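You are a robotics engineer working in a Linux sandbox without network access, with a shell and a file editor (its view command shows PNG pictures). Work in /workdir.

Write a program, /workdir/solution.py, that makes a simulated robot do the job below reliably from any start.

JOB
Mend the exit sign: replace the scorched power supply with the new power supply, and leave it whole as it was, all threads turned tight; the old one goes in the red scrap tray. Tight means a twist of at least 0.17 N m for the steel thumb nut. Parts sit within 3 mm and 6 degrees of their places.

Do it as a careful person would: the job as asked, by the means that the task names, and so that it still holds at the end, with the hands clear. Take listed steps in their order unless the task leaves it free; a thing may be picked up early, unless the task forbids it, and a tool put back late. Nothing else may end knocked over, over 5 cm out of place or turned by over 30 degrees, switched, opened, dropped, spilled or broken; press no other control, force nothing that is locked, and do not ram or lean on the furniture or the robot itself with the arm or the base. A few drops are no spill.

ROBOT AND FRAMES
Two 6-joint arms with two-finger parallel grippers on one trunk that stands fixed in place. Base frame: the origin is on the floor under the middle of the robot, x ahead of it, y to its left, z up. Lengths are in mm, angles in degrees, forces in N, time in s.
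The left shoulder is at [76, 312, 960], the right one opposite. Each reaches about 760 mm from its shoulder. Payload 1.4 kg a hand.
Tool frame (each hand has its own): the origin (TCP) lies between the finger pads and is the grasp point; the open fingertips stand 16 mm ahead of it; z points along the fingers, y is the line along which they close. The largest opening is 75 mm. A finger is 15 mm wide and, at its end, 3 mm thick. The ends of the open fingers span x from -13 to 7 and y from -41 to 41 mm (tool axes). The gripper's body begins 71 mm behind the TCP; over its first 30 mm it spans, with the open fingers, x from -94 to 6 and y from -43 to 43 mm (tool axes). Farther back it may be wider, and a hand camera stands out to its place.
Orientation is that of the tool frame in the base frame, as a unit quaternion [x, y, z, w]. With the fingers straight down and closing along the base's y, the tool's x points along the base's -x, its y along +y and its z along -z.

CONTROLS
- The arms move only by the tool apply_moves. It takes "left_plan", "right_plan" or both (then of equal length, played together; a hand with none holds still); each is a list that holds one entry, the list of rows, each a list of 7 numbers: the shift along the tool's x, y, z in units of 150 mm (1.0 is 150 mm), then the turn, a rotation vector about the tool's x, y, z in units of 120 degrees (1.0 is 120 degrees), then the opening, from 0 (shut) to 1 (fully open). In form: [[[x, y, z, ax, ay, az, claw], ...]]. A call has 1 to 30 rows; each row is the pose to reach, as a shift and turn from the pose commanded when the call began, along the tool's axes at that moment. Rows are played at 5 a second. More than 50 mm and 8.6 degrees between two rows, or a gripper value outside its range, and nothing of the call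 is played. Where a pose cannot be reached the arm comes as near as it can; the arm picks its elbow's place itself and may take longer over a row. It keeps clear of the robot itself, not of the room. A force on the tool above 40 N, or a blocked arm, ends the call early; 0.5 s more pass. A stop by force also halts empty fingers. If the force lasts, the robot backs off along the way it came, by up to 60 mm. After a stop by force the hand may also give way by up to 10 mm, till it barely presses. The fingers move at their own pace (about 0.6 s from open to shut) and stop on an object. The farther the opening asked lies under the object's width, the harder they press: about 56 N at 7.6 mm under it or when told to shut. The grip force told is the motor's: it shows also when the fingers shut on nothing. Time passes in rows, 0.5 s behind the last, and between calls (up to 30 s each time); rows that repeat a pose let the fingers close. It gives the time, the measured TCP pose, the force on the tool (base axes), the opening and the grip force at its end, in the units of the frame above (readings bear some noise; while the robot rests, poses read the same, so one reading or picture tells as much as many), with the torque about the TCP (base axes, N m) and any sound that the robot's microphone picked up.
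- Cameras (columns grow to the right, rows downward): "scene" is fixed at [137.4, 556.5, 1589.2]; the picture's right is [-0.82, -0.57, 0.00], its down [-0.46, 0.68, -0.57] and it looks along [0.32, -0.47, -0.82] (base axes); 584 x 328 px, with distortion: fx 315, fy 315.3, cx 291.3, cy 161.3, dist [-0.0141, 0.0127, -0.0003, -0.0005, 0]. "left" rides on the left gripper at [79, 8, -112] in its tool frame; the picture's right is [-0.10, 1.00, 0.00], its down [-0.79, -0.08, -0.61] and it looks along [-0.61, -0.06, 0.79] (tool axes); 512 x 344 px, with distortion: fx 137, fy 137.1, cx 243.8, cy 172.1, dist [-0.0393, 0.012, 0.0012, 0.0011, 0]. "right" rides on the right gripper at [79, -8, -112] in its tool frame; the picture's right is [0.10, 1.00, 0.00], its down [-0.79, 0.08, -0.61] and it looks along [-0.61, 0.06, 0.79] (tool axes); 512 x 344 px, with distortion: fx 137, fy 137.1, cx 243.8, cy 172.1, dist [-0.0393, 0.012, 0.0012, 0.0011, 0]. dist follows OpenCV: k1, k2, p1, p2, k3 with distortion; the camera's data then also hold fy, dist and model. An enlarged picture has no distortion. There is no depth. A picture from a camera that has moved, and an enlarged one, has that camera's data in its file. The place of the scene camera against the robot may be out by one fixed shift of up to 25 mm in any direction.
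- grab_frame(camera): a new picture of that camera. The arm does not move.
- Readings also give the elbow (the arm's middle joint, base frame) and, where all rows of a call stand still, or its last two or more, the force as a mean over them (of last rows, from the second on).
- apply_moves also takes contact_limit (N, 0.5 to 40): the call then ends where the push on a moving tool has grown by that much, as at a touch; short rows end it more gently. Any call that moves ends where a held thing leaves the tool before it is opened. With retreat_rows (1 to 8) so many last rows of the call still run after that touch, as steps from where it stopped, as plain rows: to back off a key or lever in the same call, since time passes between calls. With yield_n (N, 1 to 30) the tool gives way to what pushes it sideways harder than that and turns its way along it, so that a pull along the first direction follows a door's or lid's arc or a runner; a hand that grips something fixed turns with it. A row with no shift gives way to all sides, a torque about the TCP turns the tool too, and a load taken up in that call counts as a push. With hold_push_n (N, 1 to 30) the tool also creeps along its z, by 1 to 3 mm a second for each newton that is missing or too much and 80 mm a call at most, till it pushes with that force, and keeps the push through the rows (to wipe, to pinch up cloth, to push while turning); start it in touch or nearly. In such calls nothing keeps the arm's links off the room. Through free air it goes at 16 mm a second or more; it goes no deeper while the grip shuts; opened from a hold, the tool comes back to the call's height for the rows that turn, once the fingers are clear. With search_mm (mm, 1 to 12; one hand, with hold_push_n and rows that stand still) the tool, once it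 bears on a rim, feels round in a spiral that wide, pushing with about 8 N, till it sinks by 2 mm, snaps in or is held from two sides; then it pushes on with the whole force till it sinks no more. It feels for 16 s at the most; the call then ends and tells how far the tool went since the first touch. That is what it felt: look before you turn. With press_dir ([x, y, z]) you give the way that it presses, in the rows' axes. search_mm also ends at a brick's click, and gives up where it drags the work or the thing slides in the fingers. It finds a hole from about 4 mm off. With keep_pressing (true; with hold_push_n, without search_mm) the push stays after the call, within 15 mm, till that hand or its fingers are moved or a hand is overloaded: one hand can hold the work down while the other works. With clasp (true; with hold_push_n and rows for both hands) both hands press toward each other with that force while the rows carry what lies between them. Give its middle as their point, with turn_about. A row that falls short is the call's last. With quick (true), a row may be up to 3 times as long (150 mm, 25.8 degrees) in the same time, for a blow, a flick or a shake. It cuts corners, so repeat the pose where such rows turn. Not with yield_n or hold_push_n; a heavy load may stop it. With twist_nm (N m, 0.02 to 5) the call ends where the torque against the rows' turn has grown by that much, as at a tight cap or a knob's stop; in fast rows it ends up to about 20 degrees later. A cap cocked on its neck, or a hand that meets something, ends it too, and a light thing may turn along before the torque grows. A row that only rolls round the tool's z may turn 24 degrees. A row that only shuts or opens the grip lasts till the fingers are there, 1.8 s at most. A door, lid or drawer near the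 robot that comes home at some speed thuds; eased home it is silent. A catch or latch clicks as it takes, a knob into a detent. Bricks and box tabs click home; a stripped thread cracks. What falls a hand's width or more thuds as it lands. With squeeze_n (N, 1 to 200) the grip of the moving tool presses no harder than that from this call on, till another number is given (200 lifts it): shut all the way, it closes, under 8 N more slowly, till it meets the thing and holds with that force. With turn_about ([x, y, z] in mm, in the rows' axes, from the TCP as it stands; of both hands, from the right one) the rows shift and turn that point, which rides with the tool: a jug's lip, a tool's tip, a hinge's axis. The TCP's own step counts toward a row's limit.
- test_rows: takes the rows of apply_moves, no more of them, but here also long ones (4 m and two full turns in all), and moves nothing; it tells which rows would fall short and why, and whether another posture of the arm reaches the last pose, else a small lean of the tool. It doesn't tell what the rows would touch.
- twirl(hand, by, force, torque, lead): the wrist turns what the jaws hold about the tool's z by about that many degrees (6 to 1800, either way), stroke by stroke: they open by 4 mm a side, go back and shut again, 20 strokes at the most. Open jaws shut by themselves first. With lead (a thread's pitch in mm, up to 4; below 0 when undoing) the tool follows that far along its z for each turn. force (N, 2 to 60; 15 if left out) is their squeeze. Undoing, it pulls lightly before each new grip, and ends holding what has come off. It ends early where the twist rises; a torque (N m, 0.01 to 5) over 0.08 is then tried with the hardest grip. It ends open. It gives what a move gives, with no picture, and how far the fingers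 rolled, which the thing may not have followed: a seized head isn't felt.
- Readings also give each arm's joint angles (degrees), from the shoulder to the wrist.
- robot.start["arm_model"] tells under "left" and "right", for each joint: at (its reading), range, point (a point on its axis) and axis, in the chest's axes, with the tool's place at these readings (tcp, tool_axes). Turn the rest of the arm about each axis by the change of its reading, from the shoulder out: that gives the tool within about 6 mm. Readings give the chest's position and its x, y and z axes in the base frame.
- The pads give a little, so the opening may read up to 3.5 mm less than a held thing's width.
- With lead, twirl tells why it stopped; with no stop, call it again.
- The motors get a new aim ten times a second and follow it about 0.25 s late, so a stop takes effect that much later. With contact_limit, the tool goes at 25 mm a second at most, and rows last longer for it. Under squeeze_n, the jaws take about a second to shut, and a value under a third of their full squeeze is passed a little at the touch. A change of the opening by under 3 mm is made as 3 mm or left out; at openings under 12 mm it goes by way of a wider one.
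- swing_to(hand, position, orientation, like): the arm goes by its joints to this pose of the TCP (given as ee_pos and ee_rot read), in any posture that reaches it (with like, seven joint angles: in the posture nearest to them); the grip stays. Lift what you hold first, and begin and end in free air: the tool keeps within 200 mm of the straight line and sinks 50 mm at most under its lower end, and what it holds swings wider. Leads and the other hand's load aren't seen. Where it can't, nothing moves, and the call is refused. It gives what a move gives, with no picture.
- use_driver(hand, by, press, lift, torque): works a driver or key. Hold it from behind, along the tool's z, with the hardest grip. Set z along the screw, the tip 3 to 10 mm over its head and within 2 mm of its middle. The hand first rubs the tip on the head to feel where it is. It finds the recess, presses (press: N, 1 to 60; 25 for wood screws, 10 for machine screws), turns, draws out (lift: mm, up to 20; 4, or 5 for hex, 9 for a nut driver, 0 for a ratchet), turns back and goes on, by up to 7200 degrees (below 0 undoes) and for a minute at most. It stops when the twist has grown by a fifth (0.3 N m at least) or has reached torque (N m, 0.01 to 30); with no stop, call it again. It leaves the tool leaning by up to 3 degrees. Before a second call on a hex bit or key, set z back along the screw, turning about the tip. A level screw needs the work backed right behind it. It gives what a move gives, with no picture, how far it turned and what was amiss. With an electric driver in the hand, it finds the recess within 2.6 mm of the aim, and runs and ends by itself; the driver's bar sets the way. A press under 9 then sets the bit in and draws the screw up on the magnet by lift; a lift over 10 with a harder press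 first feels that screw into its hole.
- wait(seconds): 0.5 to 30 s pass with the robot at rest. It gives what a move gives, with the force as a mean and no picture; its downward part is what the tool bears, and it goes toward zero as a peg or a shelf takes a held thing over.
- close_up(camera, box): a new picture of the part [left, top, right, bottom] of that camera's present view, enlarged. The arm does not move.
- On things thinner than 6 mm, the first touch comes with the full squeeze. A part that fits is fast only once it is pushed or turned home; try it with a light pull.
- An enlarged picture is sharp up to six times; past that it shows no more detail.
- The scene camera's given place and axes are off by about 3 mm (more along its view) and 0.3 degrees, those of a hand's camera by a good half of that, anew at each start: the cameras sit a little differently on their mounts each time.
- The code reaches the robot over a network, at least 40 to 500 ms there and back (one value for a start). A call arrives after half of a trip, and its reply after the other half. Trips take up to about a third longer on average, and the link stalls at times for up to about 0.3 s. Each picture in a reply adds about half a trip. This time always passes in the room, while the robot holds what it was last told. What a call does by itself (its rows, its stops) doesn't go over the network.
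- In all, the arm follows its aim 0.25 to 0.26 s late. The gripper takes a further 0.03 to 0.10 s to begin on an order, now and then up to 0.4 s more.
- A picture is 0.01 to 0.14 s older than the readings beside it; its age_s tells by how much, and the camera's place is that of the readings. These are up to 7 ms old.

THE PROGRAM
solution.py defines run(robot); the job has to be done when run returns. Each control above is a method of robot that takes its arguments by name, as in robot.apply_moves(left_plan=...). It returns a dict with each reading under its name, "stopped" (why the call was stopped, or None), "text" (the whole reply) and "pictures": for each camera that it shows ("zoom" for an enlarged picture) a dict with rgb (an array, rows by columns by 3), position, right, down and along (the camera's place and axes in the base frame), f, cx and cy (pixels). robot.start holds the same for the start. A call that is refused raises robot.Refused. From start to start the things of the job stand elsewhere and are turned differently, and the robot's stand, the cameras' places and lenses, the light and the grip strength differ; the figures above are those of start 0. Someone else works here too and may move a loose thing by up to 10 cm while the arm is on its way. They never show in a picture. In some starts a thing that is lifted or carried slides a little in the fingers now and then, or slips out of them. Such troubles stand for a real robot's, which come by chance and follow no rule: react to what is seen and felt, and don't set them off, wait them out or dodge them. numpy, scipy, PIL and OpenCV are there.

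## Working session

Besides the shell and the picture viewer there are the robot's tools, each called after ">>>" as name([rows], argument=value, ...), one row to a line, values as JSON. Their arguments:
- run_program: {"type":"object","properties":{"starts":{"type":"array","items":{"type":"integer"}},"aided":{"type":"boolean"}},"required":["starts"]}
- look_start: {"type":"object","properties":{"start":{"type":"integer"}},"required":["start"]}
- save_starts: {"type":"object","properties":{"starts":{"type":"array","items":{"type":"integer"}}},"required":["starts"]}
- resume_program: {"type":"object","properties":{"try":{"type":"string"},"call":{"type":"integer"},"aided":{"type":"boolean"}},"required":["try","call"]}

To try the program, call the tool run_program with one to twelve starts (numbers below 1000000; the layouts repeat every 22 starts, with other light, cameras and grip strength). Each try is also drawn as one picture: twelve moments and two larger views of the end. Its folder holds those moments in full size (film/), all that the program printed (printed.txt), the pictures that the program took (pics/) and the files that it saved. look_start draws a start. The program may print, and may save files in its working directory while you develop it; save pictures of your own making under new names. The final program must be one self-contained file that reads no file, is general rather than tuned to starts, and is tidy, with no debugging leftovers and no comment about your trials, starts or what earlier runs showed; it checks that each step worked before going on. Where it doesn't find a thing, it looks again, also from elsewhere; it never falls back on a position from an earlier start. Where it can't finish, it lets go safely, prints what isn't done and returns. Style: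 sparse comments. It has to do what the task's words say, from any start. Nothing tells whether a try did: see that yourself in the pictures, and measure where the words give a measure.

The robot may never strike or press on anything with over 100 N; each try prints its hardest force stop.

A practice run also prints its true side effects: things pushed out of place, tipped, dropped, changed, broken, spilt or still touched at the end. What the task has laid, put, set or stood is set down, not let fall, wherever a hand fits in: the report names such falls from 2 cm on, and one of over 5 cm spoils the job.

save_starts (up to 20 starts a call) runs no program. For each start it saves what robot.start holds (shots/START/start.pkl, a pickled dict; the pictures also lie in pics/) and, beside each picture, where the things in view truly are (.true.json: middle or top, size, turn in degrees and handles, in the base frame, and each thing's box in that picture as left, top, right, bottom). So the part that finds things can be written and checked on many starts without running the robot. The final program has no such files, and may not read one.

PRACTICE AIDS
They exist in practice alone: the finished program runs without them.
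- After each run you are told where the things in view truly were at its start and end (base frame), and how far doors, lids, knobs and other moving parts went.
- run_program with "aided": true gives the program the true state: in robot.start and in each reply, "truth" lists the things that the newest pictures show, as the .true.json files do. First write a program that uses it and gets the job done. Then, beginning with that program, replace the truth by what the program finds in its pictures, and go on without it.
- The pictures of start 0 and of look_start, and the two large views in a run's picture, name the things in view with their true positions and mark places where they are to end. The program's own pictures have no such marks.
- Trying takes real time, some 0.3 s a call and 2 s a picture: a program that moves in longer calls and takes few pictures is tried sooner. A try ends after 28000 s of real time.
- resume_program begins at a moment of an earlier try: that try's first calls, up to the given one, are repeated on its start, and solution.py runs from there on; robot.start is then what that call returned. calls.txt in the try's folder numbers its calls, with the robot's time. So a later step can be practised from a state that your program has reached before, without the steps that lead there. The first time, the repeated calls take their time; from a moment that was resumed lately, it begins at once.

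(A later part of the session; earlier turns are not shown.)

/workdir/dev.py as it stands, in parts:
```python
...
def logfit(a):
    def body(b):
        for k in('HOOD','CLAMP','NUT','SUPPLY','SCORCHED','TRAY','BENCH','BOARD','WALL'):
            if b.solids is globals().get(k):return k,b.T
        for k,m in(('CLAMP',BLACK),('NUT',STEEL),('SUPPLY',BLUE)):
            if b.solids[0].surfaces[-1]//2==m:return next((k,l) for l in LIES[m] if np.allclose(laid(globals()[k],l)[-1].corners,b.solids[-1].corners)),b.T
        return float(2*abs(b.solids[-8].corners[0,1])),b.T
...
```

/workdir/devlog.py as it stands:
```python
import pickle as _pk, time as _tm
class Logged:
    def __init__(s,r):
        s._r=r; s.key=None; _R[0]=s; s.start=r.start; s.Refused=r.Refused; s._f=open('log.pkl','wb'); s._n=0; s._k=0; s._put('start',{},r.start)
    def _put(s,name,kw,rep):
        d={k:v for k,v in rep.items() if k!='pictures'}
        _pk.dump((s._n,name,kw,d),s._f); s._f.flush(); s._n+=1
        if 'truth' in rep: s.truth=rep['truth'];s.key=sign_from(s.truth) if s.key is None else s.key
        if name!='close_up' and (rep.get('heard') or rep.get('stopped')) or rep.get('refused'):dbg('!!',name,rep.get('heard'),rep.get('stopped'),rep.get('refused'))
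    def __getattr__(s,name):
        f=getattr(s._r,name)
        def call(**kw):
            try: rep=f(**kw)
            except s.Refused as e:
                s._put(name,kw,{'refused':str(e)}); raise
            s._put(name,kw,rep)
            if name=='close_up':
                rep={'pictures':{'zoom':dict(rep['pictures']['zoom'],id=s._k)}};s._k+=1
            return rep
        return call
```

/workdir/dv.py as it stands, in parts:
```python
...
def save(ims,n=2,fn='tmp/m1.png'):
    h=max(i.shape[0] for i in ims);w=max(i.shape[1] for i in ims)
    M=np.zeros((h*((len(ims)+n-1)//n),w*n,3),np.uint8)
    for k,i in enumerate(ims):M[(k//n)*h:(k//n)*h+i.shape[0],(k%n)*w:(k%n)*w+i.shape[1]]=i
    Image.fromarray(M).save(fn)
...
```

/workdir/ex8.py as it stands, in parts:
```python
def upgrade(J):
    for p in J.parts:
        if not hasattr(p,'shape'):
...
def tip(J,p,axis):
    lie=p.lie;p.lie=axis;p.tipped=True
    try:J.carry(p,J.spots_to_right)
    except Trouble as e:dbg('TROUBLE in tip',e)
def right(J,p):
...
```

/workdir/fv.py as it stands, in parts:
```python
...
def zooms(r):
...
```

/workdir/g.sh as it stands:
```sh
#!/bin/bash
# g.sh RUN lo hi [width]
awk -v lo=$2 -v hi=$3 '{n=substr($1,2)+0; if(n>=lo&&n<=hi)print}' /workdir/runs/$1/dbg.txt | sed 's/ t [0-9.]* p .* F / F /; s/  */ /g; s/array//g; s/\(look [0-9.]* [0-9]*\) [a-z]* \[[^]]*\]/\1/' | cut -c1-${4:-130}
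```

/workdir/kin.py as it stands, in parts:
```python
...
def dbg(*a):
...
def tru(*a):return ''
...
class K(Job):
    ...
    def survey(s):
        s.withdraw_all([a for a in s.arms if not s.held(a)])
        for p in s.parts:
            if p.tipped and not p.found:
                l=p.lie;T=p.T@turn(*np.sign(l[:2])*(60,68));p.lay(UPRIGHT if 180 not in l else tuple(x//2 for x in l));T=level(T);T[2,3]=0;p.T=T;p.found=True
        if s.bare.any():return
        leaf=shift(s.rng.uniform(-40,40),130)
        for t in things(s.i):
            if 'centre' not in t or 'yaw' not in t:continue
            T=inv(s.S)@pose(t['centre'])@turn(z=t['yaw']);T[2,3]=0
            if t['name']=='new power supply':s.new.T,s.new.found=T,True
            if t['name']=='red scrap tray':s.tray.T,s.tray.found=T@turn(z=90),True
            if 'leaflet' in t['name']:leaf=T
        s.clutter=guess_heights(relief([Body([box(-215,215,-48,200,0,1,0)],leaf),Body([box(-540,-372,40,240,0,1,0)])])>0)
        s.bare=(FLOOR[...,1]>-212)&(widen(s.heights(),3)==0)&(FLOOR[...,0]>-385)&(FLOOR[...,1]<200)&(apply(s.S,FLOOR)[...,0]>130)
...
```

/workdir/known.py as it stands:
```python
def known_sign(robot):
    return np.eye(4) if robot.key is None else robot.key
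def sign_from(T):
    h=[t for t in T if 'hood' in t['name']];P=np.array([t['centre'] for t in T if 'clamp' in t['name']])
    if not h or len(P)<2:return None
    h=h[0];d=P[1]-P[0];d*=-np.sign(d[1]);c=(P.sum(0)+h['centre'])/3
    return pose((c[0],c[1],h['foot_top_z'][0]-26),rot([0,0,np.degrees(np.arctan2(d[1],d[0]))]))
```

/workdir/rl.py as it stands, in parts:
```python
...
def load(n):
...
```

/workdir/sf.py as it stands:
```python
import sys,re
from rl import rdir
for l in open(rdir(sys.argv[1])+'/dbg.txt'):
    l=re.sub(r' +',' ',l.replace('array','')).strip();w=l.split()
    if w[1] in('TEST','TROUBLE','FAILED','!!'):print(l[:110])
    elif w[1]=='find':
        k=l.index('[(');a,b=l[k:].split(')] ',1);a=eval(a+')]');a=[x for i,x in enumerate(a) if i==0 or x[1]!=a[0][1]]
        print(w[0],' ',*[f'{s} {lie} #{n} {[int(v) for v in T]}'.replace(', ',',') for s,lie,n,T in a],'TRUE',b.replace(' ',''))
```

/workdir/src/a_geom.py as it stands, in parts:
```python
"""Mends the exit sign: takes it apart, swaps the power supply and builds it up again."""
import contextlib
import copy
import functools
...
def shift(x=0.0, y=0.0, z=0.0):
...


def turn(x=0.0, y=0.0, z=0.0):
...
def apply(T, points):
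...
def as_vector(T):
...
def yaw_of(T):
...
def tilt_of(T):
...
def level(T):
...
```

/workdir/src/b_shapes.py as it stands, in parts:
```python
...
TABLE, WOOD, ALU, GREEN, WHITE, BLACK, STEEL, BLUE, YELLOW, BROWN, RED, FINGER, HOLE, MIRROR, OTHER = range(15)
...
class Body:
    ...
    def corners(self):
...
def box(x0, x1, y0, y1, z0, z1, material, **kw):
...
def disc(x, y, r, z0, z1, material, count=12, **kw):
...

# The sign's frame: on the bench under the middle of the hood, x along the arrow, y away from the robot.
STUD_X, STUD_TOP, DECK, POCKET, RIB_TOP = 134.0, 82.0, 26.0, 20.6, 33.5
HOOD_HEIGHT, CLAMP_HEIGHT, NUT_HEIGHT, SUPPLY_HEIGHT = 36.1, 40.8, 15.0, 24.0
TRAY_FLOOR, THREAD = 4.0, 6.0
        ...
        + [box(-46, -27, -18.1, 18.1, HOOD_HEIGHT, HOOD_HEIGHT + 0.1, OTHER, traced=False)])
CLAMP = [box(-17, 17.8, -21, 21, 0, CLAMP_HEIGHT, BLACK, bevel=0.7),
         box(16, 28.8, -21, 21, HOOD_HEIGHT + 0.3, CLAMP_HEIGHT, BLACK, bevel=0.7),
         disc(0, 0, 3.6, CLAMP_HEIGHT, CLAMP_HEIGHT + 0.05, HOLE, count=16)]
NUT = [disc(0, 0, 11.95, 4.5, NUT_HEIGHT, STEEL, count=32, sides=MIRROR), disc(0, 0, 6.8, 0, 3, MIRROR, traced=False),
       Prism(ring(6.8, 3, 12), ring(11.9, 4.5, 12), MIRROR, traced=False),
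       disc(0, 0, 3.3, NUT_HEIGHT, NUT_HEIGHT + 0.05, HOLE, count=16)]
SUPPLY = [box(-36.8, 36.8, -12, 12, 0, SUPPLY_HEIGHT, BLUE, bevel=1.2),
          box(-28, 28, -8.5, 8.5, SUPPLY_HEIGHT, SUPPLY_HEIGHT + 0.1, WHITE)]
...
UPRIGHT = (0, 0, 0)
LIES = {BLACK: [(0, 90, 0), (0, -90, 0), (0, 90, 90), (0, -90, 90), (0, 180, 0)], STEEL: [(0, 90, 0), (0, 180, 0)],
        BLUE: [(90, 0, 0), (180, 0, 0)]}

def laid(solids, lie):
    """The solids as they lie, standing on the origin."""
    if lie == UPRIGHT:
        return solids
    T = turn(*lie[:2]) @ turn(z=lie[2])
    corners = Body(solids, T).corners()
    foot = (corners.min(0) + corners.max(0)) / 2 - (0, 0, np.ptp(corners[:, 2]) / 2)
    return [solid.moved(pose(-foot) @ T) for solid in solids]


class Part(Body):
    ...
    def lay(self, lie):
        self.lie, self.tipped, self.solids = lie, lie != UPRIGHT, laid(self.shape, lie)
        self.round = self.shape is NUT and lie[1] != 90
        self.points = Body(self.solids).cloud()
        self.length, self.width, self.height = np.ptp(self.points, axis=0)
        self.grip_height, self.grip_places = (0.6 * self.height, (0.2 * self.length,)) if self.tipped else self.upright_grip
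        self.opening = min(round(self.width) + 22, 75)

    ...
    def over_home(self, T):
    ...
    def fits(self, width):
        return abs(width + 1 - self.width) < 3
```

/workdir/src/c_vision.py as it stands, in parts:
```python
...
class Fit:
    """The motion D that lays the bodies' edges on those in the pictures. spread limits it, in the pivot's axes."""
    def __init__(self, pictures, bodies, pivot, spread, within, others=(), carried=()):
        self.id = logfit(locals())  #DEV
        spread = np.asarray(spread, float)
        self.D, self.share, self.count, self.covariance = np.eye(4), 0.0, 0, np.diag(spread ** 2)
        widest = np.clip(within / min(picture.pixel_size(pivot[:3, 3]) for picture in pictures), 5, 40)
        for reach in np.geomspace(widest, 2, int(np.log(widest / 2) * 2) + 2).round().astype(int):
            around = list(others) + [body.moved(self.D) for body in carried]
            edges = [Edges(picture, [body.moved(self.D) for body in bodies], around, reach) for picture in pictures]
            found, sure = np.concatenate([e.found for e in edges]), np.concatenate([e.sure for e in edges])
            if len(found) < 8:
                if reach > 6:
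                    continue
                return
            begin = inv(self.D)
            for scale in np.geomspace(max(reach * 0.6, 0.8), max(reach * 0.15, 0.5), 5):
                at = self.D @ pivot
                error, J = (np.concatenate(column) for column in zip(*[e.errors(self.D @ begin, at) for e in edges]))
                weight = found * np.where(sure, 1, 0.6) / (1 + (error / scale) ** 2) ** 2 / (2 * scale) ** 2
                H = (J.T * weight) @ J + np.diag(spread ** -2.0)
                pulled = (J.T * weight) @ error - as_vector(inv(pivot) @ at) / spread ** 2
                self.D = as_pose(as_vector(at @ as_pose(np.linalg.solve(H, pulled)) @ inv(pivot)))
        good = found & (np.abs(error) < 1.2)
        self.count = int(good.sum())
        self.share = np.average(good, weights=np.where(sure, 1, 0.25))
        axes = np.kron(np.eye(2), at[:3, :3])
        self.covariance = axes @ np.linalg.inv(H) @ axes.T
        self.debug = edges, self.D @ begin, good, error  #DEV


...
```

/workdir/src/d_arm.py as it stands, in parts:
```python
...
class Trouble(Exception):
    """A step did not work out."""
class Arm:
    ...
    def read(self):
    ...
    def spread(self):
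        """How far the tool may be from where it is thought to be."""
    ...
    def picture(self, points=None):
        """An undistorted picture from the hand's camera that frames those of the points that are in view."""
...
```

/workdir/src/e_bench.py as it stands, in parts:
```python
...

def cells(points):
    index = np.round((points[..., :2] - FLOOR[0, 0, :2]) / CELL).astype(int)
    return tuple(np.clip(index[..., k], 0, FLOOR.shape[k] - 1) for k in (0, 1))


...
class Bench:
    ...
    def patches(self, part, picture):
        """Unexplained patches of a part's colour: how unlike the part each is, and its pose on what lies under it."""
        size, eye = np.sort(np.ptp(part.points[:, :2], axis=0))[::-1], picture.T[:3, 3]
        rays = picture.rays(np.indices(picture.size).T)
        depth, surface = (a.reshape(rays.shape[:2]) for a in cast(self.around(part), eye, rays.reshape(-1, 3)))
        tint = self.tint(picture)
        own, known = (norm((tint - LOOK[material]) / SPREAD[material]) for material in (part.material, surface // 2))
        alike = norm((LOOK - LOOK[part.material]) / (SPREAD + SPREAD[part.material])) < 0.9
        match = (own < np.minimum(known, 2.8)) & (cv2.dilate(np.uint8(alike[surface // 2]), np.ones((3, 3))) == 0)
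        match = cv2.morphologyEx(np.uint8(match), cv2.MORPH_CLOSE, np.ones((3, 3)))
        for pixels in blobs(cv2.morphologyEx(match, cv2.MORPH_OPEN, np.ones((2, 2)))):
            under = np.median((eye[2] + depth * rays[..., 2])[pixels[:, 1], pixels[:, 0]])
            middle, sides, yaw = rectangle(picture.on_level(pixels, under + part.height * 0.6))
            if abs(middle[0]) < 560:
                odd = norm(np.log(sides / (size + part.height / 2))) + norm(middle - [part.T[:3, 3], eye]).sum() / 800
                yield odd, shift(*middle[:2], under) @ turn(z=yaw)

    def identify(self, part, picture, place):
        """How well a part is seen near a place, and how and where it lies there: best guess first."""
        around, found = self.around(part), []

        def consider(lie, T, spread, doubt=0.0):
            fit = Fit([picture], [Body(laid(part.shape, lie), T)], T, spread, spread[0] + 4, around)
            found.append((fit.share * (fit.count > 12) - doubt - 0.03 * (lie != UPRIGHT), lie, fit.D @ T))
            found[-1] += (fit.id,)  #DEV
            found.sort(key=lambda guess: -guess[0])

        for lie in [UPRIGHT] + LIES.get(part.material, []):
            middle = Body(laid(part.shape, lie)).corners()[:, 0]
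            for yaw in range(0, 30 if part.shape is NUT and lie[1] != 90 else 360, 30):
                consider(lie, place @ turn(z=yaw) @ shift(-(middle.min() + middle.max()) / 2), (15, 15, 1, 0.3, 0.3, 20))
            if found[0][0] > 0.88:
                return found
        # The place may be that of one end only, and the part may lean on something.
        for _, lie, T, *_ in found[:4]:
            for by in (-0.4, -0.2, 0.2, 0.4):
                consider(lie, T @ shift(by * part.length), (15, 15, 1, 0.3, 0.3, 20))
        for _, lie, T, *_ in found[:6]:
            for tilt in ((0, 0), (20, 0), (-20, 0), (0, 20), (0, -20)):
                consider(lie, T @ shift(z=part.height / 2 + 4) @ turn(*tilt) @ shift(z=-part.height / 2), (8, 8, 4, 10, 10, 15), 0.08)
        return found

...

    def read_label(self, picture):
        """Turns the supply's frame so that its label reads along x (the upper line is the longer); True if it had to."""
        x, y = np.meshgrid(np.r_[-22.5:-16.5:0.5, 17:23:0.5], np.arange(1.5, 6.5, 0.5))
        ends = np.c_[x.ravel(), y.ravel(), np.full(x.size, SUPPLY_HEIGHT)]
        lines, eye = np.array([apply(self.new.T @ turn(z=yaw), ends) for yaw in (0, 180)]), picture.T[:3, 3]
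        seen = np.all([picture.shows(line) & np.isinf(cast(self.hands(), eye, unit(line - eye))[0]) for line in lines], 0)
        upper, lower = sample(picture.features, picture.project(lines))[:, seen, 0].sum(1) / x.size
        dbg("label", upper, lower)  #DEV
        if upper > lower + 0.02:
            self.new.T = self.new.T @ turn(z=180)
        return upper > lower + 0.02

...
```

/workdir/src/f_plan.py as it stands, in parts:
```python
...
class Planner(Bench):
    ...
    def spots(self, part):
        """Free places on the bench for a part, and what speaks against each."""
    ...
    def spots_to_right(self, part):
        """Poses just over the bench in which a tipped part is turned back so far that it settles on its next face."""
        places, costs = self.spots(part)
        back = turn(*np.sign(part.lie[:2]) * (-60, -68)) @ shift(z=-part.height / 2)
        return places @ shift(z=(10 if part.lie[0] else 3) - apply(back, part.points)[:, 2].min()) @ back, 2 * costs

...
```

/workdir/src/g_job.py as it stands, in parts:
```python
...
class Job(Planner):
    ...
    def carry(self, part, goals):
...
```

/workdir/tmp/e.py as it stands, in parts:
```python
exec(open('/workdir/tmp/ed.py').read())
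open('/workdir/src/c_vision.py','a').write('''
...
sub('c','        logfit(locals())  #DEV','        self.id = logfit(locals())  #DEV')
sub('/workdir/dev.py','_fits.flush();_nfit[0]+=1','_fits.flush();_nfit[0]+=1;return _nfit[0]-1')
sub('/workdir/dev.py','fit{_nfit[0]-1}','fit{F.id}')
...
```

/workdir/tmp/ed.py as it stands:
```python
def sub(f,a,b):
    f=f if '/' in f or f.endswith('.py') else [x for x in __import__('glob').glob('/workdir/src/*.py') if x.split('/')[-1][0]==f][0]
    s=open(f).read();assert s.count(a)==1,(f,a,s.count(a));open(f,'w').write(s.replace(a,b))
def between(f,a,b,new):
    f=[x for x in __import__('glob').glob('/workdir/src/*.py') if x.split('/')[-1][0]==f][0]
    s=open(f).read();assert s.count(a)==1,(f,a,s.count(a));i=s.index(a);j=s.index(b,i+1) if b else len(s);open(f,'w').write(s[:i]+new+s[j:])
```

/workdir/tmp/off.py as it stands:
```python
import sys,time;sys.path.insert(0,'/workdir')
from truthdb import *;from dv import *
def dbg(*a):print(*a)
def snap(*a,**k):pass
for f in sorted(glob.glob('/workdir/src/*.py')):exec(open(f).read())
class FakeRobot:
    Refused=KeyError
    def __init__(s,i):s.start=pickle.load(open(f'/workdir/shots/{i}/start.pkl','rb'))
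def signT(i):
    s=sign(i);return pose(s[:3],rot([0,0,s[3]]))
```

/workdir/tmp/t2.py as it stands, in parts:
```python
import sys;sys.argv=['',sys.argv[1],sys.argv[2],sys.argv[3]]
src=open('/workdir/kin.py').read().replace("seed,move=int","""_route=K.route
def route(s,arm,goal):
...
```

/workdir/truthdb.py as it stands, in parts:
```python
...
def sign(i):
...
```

```bash
cd /workdir && python3 - <<'E'
exec(open('tmp/ed.py').read())
between('b','CLAMP = [box','SUPPLY = [box','''CLAMP = [box(-17, 17.8, -21, 21, 0, CLAMP_HEIGHT, BLACK, bevel=0.7),
         box(16, 28.8, -21, 21, HOOD_HEIGHT + 0.3, CLAMP_HEIGHT, BLACK, bevel=0.7), *bore(3.6, CLAMP_HEIGHT)]
NUT = [disc(0, 0, 11.95, 4.5, NUT_HEIGHT, STEEL, count=32, sides=MIRROR), disc(0, 0, 11.9, 4.5, 4.45, STEEL, count=32),
       disc(0, 0, 6.8, 4.5, 0, STEEL, count=16, sides=MIRROR), *bore(3.3, NUT_HEIGHT)]
''')
sub('b','''

# The sign's frame: on the bench''','''

def bore(r, height):
    return [disc(0, 0, r, z, z + skin, HOLE, count=16) for z, skin in ((0, -0.05), (height, 0.05))]


# The sign's frame: on the bench''')
between('b','LIES = {','def laid(','''LIES = {BLACK: [(0, 73, 0), (0, -90, 0), (0, 90, 90), (0, -90, 90), (0, 180, 0)],
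        STEEL: [(0, 42, 0), (0, 90, 0), (0, 180, 0)], BLUE: [(90, 0, 0), (180, 0, 0)]}


''')
sub('b','self.shape is NUT and lie[1] != 90','self.shape is NUT and lie[1] % 180 == 0')
sub('b','''        return abs(width + 1 - self.width) < 3''','''        return np.ptp(self.solids[0].corners[:, 1]) - 4 < width < self.width + 2''')
sub('c','''        self.D, self.share, self.count, self.covariance = np.eye(4), 0.0, 0, np.diag(spread ** 2)''','''        self.D, self.share, self.count, self.sought, self.covariance = np.eye(4), 0.0, 0, 1, np.diag(spread ** 2)''')
sub('c','self.count = int(good.sum())','self.count, self.sought = int(good.sum()), len(good)')
sub('f','turn(*np.sign(part.lie[:2]) * (-60, -68))','turn(*-np.clip(part.lie[:2], (-60, -68), (60, 68)))')
sub('/workdir/kin.py','turn(*np.sign(l[:2])*(60,68))','turn(*np.clip(l[:2],(-60,-68),(60,68)))')
sub('e','if abs(middle[0]) < 560:','if abs(middle[0]) < 560 and under < STUD_TOP:')
sub('a','import contextlib\n','import collections\nimport contextlib\n')
sub('e','''

def cells(points):''','''Guess = collections.namedtuple("Guess", "merit share lie T")
Guess = collections.namedtuple("Guess", "merit share lie T id", defaults=[0])  #DEV


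def cells(points):''')
between('e','    def identify(self','    def read_label(','''    def identify(self, part, place, arms):
        """The best guess of how and where a part lies near a place."""
        around, frame = self.around(part), apply(place, part.points * 1.6)
        pictures, guesses = [arms[0].picture(frame)], []

        def consider(lie, T, spread=(15, 15, 1, 0.3, 0.3, 20)):
            fits = [Fit([picture], [Body(laid(part.shape, lie), T)], T, spread, spread[0] + 4, around) for picture in pictures]
            share, count, sought = np.transpose([(fit.share, fit.count, fit.sought) for fit in fits])
            T = fits[0].D @ T
            doubt = 0.03 * (lie != UPRIGHT) + 0.08 * (tilt_of(T) > 1)
            merit = np.average(share, weights=sought) + 0.15 * np.log1p(count.sum()) - doubt
            guesses.append(Guess(merit, share[0] * (count[0] > 12), lie, T))
            guesses[-1] = guesses[-1]._replace(id=fits[0].id)  #DEV

        def best(count):
            kinds = {}
            for guess in sorted(guesses, key=lambda guess: -guess.merit):
                kinds.setdefault((guess.lie, round(yaw_of(guess.T) / 20)), guess)
            return list(kinds.values())[:count]

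        for lie in [UPRIGHT] + LIES.get(part.material, []):
            ends = Body(laid(part.shape, lie)).corners()[:, 0]
            for yaw in range(0, 30 if part.shape is NUT and lie[1] % 180 == 0 else 360, 30):
                consider(lie, place @ turn(z=yaw) @ shift(-(ends.min() + ends.max()) / 2))
            if lie == UPRIGHT and best(1)[0].share > 0.87:
                return best(1)[0]
        # The place may be that of one end only, and the part may lean on something.
        for guess, by in itertools.product(best(4), (-0.4, -0.2, 0.2, 0.4)):
            consider(guess.lie, guess.T @ shift(by * part.length))
        for guess, yaw in itertools.product(best(4), (90, 180, 270)):
            consider(guess.lie, guess.T @ turn(z=yaw))
        for guess, tilt in itertools.product(best(4), ((0, 0), (20, 0), (-20, 0), (0, 20), (0, -20))):
            consider(guess.lie, guess.T @ shift(z=part.height / 2 + 4) @ turn(*tilt) @ shift(z=-part.height / 2), (8, 8, 4, 10, 10, 15))
        pictures += [arm.picture(frame) for arm in arms[1:]]
        finalists, guesses = best(8), []
        for guess in finalists:
            consider(guess.lie, guess.T, (2, 2, 1, 0.1, 0.1, 2))
        dbg("rivals", [(round(float(g.merit), 2), g.lie, round(yaw_of(g.T))) for g in best(3)])  #DEV
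        return best(1)[0]

    def find(self, part, views):
        """Looks for a part from close up: at the likeliest patches, and where it was last."""
        patches = sorted(((*patch, arm) for arm, wide in views for patch in self.patches(part, wide)), key=lambda patch: patch[0])
        leads = [(arm, place) for _, place, arm in patches[:6]]
        leads[2:2] = [(arm, part.home if part.over_home(part.T) else level(part.T)) for arm, _ in views]
        for arm, place in leads:
            guess = self.identify(part, place, [arm] + [other for other, _ in views if other is not arm])
            dbg("find", part.name, [(round(float(guess.share), 2), guess.lie, guess.id, as_vector(guess.T).round())], tru(part))  #DEV
            if guess.share > 0.66:
                part.lay(guess.lie)
                part.T, part.found = guess.T, True
                if part.solids is SUPPLY:
                    self.read_label(arm.picture(apply(part.T, part.points)))
                return
        raise Trouble(f"the {part.name} is not to be seen")

''')
sub('/workdir/dev.py',"np.allclose(laid(globals()[k],l)[-1].corners,b.solids[-1].corners)","np.allclose(laid(globals()[k],l)[1].corners,b.solids[1].corners)")
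sub('/workdir/sf.py',"    elif w[1]=='find':","    elif w[1]=='rivals':print(l.split(' ',2)[2].replace(' ','').replace('),(',' ').replace('[(','').replace(')]',''),end=' ')\n    elif w[1]=='find':")
s=open('ex8.py').read()
s=s.replace('''    try:J.carry(p,J.spots_to_right)
    except Trouble as e:dbg('TROUBLE in tip',e)''','''    def goals(p):
        places,costs=J.spots(p);back=turn(*-np.array(axis[:2]))@shift(z=-p.height/2)
        return places@shift(z=(10 if axis[0] else 3+(abs(axis[1])>70)*25)-apply(back,p.points)[:,2].min())@back,2*costs
    global RIGHTING_PITCHES;old=RIGHTING_PITCHES
    if abs(axis[1])>70:RIGHTING_PITCHES=(-30,)
    try:J.carry(p,goals)
    except Trouble as e:dbg('TROUBLE in tip',e)
    RIGHTING_PITCHES=old''')
open('ex8.py','w').write(s)
E
cat > tmp/tests.py <<'E'
def TESTS(J):return [(J.new,[(-60,0,0)]),(J.clamps[0],[(0,-68,0)]),(J.clamps[1],[(-60,0,0),(0,-68,0)]),(J.new,[(-60,0,0)]*2),(J.nuts[0],[(0,46,0)]),(J.nuts[1],[(0,85,0)]),(J.nuts[0],[(0,46,0),(0,-85,0)])]
E
python3 tmp/t5.py 32_50 32_57 32_48 32_44; ./mk.sh ex8.py tmp/tests.py && python3 ck.py 34_55 s7_
```

```text
HOLE STEEL  1503 0.99 -0.1 | MIRROR BLACK  190 0.65 0.55 | MIRROR BLACK low 1370 0.77 -0.23 | MIRROR TABLE  161 0.29 0.5 | MIRROR TABLE low 880 0.87 -0.13 | STEEL ALU  98 0.64 0.02 | STEEL BLACK  334 0.72 0.22 | STEEL FINGER  101 0.84 -0.0 | STEEL GREEN  514 0.95 -0.01 | STEEL MIRROR  1442 0.73 0.02 | STEEL OTHER  356 0.68 -0.02 | STEEL TABLE  857 0.87 -0.02 | STEEL WHITE  145 0.97 -0.01 | [0.44 0.49 0.52 0.63 0.83 0.91] 126
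/workdir/runs/034_start55/ck_151_s7_.pkl
```

>>> resume_program(try="034_start55", call=151, aided=true)

```text
start 55: the program ran to its end; ended at 1121 s after 266 calls; force stops 0; side effects: none; picture: runs/037_start55/film.png
truly, at the start (base frame, mm): green sign hood middle [480.0, 7.0, 789.0], turned -85.0 degrees; black end clamp middle [469.0, 135.0, 792.0], turned -85.0 degrees; black end clamp middle [490.0, -120.0, 792.0], turned 95.0 degrees; new power supply middle [352.0, 215.0, 757.0], turned -36.0 degrees; steel thumb nut middle [469.0, 141.0, 820.0], turned -85.0 degrees; steel thumb nut middle [491.0, -126.0, 820.0], turned -85.0 degrees; scrap tray top [461.0, -309.0, 749.0], turned -107.0 degrees; blue plug lead middle [324.0, 428.0, 748.0]; red plug lead middle [315.0, 543.0, 748.0]; blue barrel plug middle [408.0, 468.0, 752.0], turned -85.0 degrees; blue barrel plug middle [414.0, 403.0, 752.0], turned -85.0 degrees; red barrel plug middle [404.0, 517.0, 752.0], turned -85.0 degrees; red scrap tray middle [461.0, -309.0, 760.0], turned -107.0 degrees; red barrel plug middle [399.0, 583.0, 752.0], turned -85.0 degrees; exit sign leaflet middle [610.0, -77.0, 894.0], turned -85.0 degrees
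truly, at the end (base frame, mm): green sign hood middle [378.0, -75.0, 763.0], turned -85.0 degrees; black end clamp middle [309.0, 126.0, 766.0], turned -74.0 degrees; black end clamp middle [339.0, -263.0, 766.0], turned -56.0 degrees; new power supply middle [619.0, 219.0, 757.0], turned -87.0 degrees; steel thumb nut middle [475.0, 204.0, 753.0], turned 90.0 degrees; steel thumb nut middle [329.0, -209.0, 753.0], turned 142.0 degrees; scorched power supply middle [458.0, -310.0, 761.0], turned -92.0 degrees; scrap tray top [461.0, -309.0, 749.0], turned -107.0 degrees; red scrap tray middle [461.0, -309.0, 760.0], turned -107.0 degrees; blue plug lead middle [324.0, 428.0, 748.0]; blue barrel plug middle [414.0, 403.0, 752.0], turned -85.0 degrees; blue barrel plug middle [408.0, 468.0, 752.0], turned -85.0 degrees; red barrel plug middle [404.0, 517.0, 752.0], turned -85.0 degrees; exit sign leaflet middle [611.0, -77.0, 894.0], turned -85.0 degrees; red plug lead middle [315.0, 543.0, 748.0]; red barrel plug middle [399.0, 583.0, 752.0], turned -85.0 degrees
```

```bash
cd /workdir && python3 sf.py 37_55 | cut -c1-200 | head -60
```

```text
[151] TEST new supply [(-60, 0, 0)]
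1.64,(90,0,0),27 1.41,(90,0,0),-153 1.41,(180,0,0),27 [169]   1.0 (90,0,0) #92 [-226,-96,0,0,0,27] TRUE [([-226.3,-96.4,12.0],27,90)]
[187]   0.99 (0,0,0) #121 [-203,-108,0,0,0,47] TRUE [([-202.2,-108.4,12.0],47,0)]
[188] TEST left end clamp [(0, -68, 0)]
[191] TROUBLE in tip the left end clamp is not where it was
[191] TROUBLE lost
[200]   0.99 (0,0,0) #140 [-139,-161,1,0,0,12] TRUE [([-132.3,-160.4,21.0],11,0)]
[200] TEST right end clamp [(-60, 0, 0), (0, -68, 0)]
[210] !! apply_moves None stopped in row 21 (right hand): the arm was blocked (forearm on something outside); 
[210] TROUBLE in tip stopped in row 21 (right hand): the arm was blocked (forearm on something outside); the c
1.3,(0,73,0),-150 0.75,(0,0,0),31 0.74,(0,90,90),-156 [233]   0.45 (0,73,0) #296 [241,-165,2,0,1,-150] TRUE [([240.6,-165.0,18.0],-150,73)]
1.29,(0,73,0),-150 0.8,(0,73,0),-152 0.79,(0,-90,90),-61 [235]   0.85 (0,73,0) #432 [240,-165,1,0,0,-150] TRUE [([240.6,-165.0,18.0],-150,73)]
1.67,(0,0,0),30 1.41,(0,180,0),-150 1.18,(0,0,0),-150 [253]   0.82 (0,0,0) #576 [252,-165,1,0,0,30] TRUE [([257.9,-162.4,21.0],29,0)]
[253] TEST new supply [(-60, 0, 0), (-60, 0, 0)]
0.73,(180,0,0),12 0.73,(180,0,0),-168 0.65,(90,0,0),154 [272]   0.29 (180,0,0) #693 [-196,169,0,0,0,12] TRUE [([-199.5,156.2,12.0],-2,90)]
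0.77,(90,0,0),-90 0.77,(180,0,0),90 0.77,(180,0,0),-90 [274]   0.32 (90,0,0) #785 [-473,-17,0,0,0,-90] TRUE [([-199.5,156.2,12.0],-2,90)]
0.84,(0,0,0),-2 0.83,(0,0,0),178 0.8,(90,0,0),178 [276]   0.45 (0,0,0) #885 [-201,168,14,15,-1,-2] TRUE [([-199.5,156.2,12.0],-2,90)]
0.63,(0,0,0),63 0.63,(0,0,0),-117 0.61,(90,0,0),87 [278]   0.0 (0,0,0) #987 [-199,179,11,0,0,63] TRUE [([-199.5,156.2,12.0],-2,90)]
0.66,(90,0,0),-92 0.61,(90,0,0),90 0.58,(180,0,0),90 [280]   0.33 (90,0,0) #1087 [-393,-10,0,0,0,-92] TRUE [([-199.5,156.2,12.0],-2,90)]
0.54,(90,0,0),1 0.53,(180,0,0),-177 0.53,(180,0,0),3 [282]   0.4 (90,0,0) #1185 [-409,-38,0,0,0,1] TRUE [([-199.5,156.2,12.0],-2,90)]
0.68,(0,0,0),-85 0.68,(0,0,0),94 0.65,(0,0,0),72 [284]   0.32 (0,0,0) #1293 [-469,-56,0,0,0,-85] TRUE [([-199.5,156.2,12.0],-2,90)]
1.01,(0,0,0),92 1.01,(0,0,0),-88 0.76,(90,0,0),-89 [286]   0.44 (0,0,0) #1385 [-408,-101,0,0,0,92] TRUE [([-199.5,156.2,12.0],-2,90)]
[286] TROUBLE in tip the new supply is not to be seen
[286] TROUBLE lost
0.64,(180,0,0),162 0.64,(180,0,0),-18 0.62,(180,0,0),7 [294]   0.29 (180,0,0) #1487 [-200,171,0,0,0,162] TRUE [([-199.5,156.2,12.0],-2,90)]
0.68,(90,0,0),-90 0.68,(180,0,0),90 0.68,(180,0,0),-90 [296]   0.32 (90,0,0) #1593 [-472,-19,4,0,-1,-90] TRUE [([-199.5,156.2,12.0],-2,90)]
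0.78,(0,0,0),178 0.76,(0,0,0),-2 0.74,(90,0,0),178 [298]   0.41 (0,0,0) #1687 [-189,167,15,0,-22,177] TRUE [([-199.5,156.2,12.0],-2,90)]
0.57,(0,0,0),60 0.57,(0,0,0),-120 0.56,(90,0,0),121 [300]   0.0 (0,0,0) #1789 [-198,179,11,0,0,60] TRUE [([-199.5,156.2,12.0],-2,90)]
0.6,(90,0,0),90 0.57,(180,0,0),90 0.57,(180,0,0),-90 [302]   0.24 (90,0,0) #1895 [-393,-17,0,0,0,90] TRUE [([-199.5,156.2,12.0],-2,90)]
0.6,(90,0,0),180 0.6,(180,0,0),180 0.52,(90,0,0),-177 [304]   0.0 (90,0,0) #1999 [-430,-35,0,0,0,180] TRUE [([-199.5,156.2,12.0],-2,90)]
0.68,(0,0,0),95 0.68,(0,0,0),-85 0.44,(0,0,0),-97 [306]   0.32 (0,0,0) #2089 [-469,-56,0,0,0,95] TRUE [([-199.5,156.2,12.0],-2,90)]
1.01,(0,0,0),92 1.01,(0,0,0),-88 0.76,(90,0,0),-89 [308]   0.44 (0,0,0) #2187 [-408,-101,0,0,0,92] TRUE [([-199.5,156.2,12.0],-2,90)]
[308] TROUBLE the new supply is not to be seen
0.94,(90,0,0),177 0.77,(180,0,0),-3 0.76,(180,0,0),177 [316]   0.69 (90,0,0) #2289 [-191,177,4,-5,-40,173] TRUE [([-199.5,156.2,12.0],-2,90)]
[320] TROUBLE the new supply is not where it was
[320] FAILED the new supply is not where it was
[320] TEST left thumb nut [(0, 46, 0)]
[336]   0.98 (0,0,0) #2319 [-162,-99,0,0,0,132] TRUE [([-162.3,-98.7,8.0],-38,0)]
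[336] TEST right thumb nut [(0, 85, 0)]
[336] TROUBLE in tip there is no way to move the right thumb nut
0.69,(0,42,0),-146 0.64,(0,90,0),32 0.58,(0,42,0),-54 [365]   0.44 (0,42,0) #2414 [257,-176,46,34,12,-142] TRUE [([203.2,-167.9,8.0],-133,0)]
[366]   0.99 (0,0,0) #2430 [202,-168,0,0,0,38] TRUE [([203.2,-167.9,8.0],-133,0)]
[366] TEST left thumb nut [(0, 46, 0), (0, -85, 0)]
[382]   0.97 (0,0,0) #2440 [-224,-28,0,0,0,46] TRUE [([-223.8,-28.4,8.0],-40,0)]
1.25,(0,180,0),135 1.25,(0,180,0),45 1.25,(0,180,0),-135 [400]   0.96 (0,180,0) #2525 [-241,-9,5,2,4,135] TRUE [([-238.0,-6.2,8.0],116,180)]
[407] !! apply_moves None stopped in row 11 (left hand): the held thing left the tool; the commanded pose is n
[407] TROUBLE stopped in row 11 (left hand): the held thing left the tool; the commanded pose is now the measu
[417]   0.97 (0,0,0) #2547 [-196,12,0,0,0,42] TRUE [([-196.4,11.5,8.0],175,0)]
```

```bash
cd /workdir && ./g.sh 037_start55 200 211 220 | grep -v fit; python3 - <<'E'
exec(open('/workdir/tmp/off.py').read())
L=load('37_55')
for n,name,kw,d in L:
    if n==210:print({k:v for k,v in d.items() if 'right' in k})
E
ls runs/037_start55/film | tr '\n' ' '; grep -n "^2\(10\|11\|69\|70\) " runs/037_start55/calls.txt; python3 - <<'E'
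import sys;sys.path.insert(0,'/workdir');sys.argv=['']
exec(open('/workdir/fv.py').read().split("if __name__")[0])
L=fits('37_55');Z=zooms('37_55');k=L[693]['pictures'][0][0]
save([cv2.resize(pic(Z[i])['rgb'],(640,430)) for i in (k-2,k)],2)
E
```

```text
[200] find left end clamp [(0.99, (0, 0, 0), 140, ([-139., -161., 1., -0., 0., 12.]))] [([-132.3, -160.4, 21.0], 11, 0)]
[200] TEST right end clamp [(-60, 0, 0), (0, -68, 0)]
[200] plan right end clamp 11.94 22 [('right', ([-3., -0., 39.]), 20, ([355., 95.]), 75, -15)]
[201] route inf 76.72 300 0
[205] reach right end clamp [0.71 3.38 2.33]
[207] reach right end clamp [-0.14 -0.89 -0.07]
[209] route -165.23 95.83 300 0
[210] !! apply_moves None stopped in row 21 (right hand): the arm was blocked (forearm on something outside); the commanded pose is now the measured one None
[210] TROUBLE in tip stopped in row 21 (right hand): the arm was blocked (forearm on something outside); the commanded pose is now the measured one
[210] plan right end clamp 20.69 22 [('right', ([-2., -0., 40.]), 20, ([ 240., -150.]), 150, 60), ('right', ([-5., -0., 39.]), 30, ([ 256., -153.]), -150, 120)]
[211] route inf 78.16 300 0
{'right_ee_pos': [343.9, -348.4, 857.3], 'right_ee_rot': [0.039, 0.866, 0.459, 0.192], 'right_contact_force': [0.0, 1.5, 1.4], 'right_wrist_torque': [0.08, 0.05, -0.03], 'right_width': 41.5, 'right_grasp_force': 32.0, 'right_joint angles': [-35.7, 30.3, 0.0, 113.7, 53.1, 31.9, -40.0], 'right_elbow': [185.0, -389.0, 1188.1], "right joints allow a turn about the tool's z of": [170.0, -80.0], 'the right forearm leant on something, up to 37 N': '', 'stopped in row 21 (right hand)': 'the arm was blocked (forearm on something outside); the commanded pose is now the measured one'}
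00_0s.png 01_45s.png 02_68s.png 03_104s.png 04_162s.png 05_255s.png 06_324s.png 07_464s.png 08_662s.png 09_861s.png 10_981s.png 11_1121s.png 210:210 641.8 s apply_moves
211:211 661.8 s swing_to
269:269 788.9 s close_up
270:270 788.9 s close_up
```

View /workdir/tmp/m1.png

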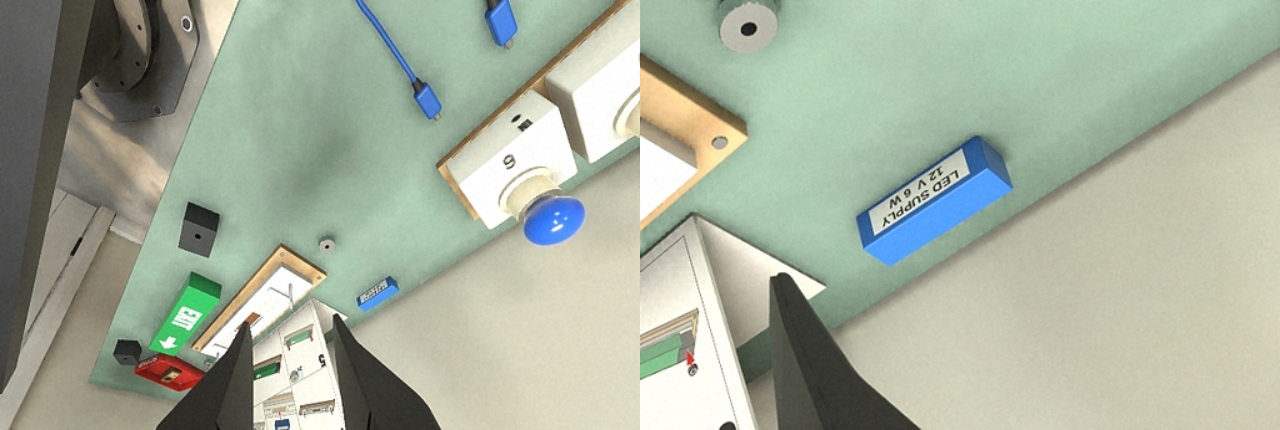

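```bash
cd /workdir && wc -l src/* && cat mk.sh fin.sh
```

```text
   85 src/a_geom.py
  252 src/b_shapes.py
  190 src/c_vision.py
  269 src/d_arm.py
  264 src/e_bench.py
  164 src/f_plan.py
  386 src/g_job.py
 1610 total
#!/bin/bash
cd /workdir; cat src/*.py dev.py devlog.py known.py "$@" > solution.py; python3 -m py_compile solution.py
#!/bin/bash
cd /workdir; cat src/*.py | grep -v '#DEV' > solution.py; python3 -m py_compile solution.py
```

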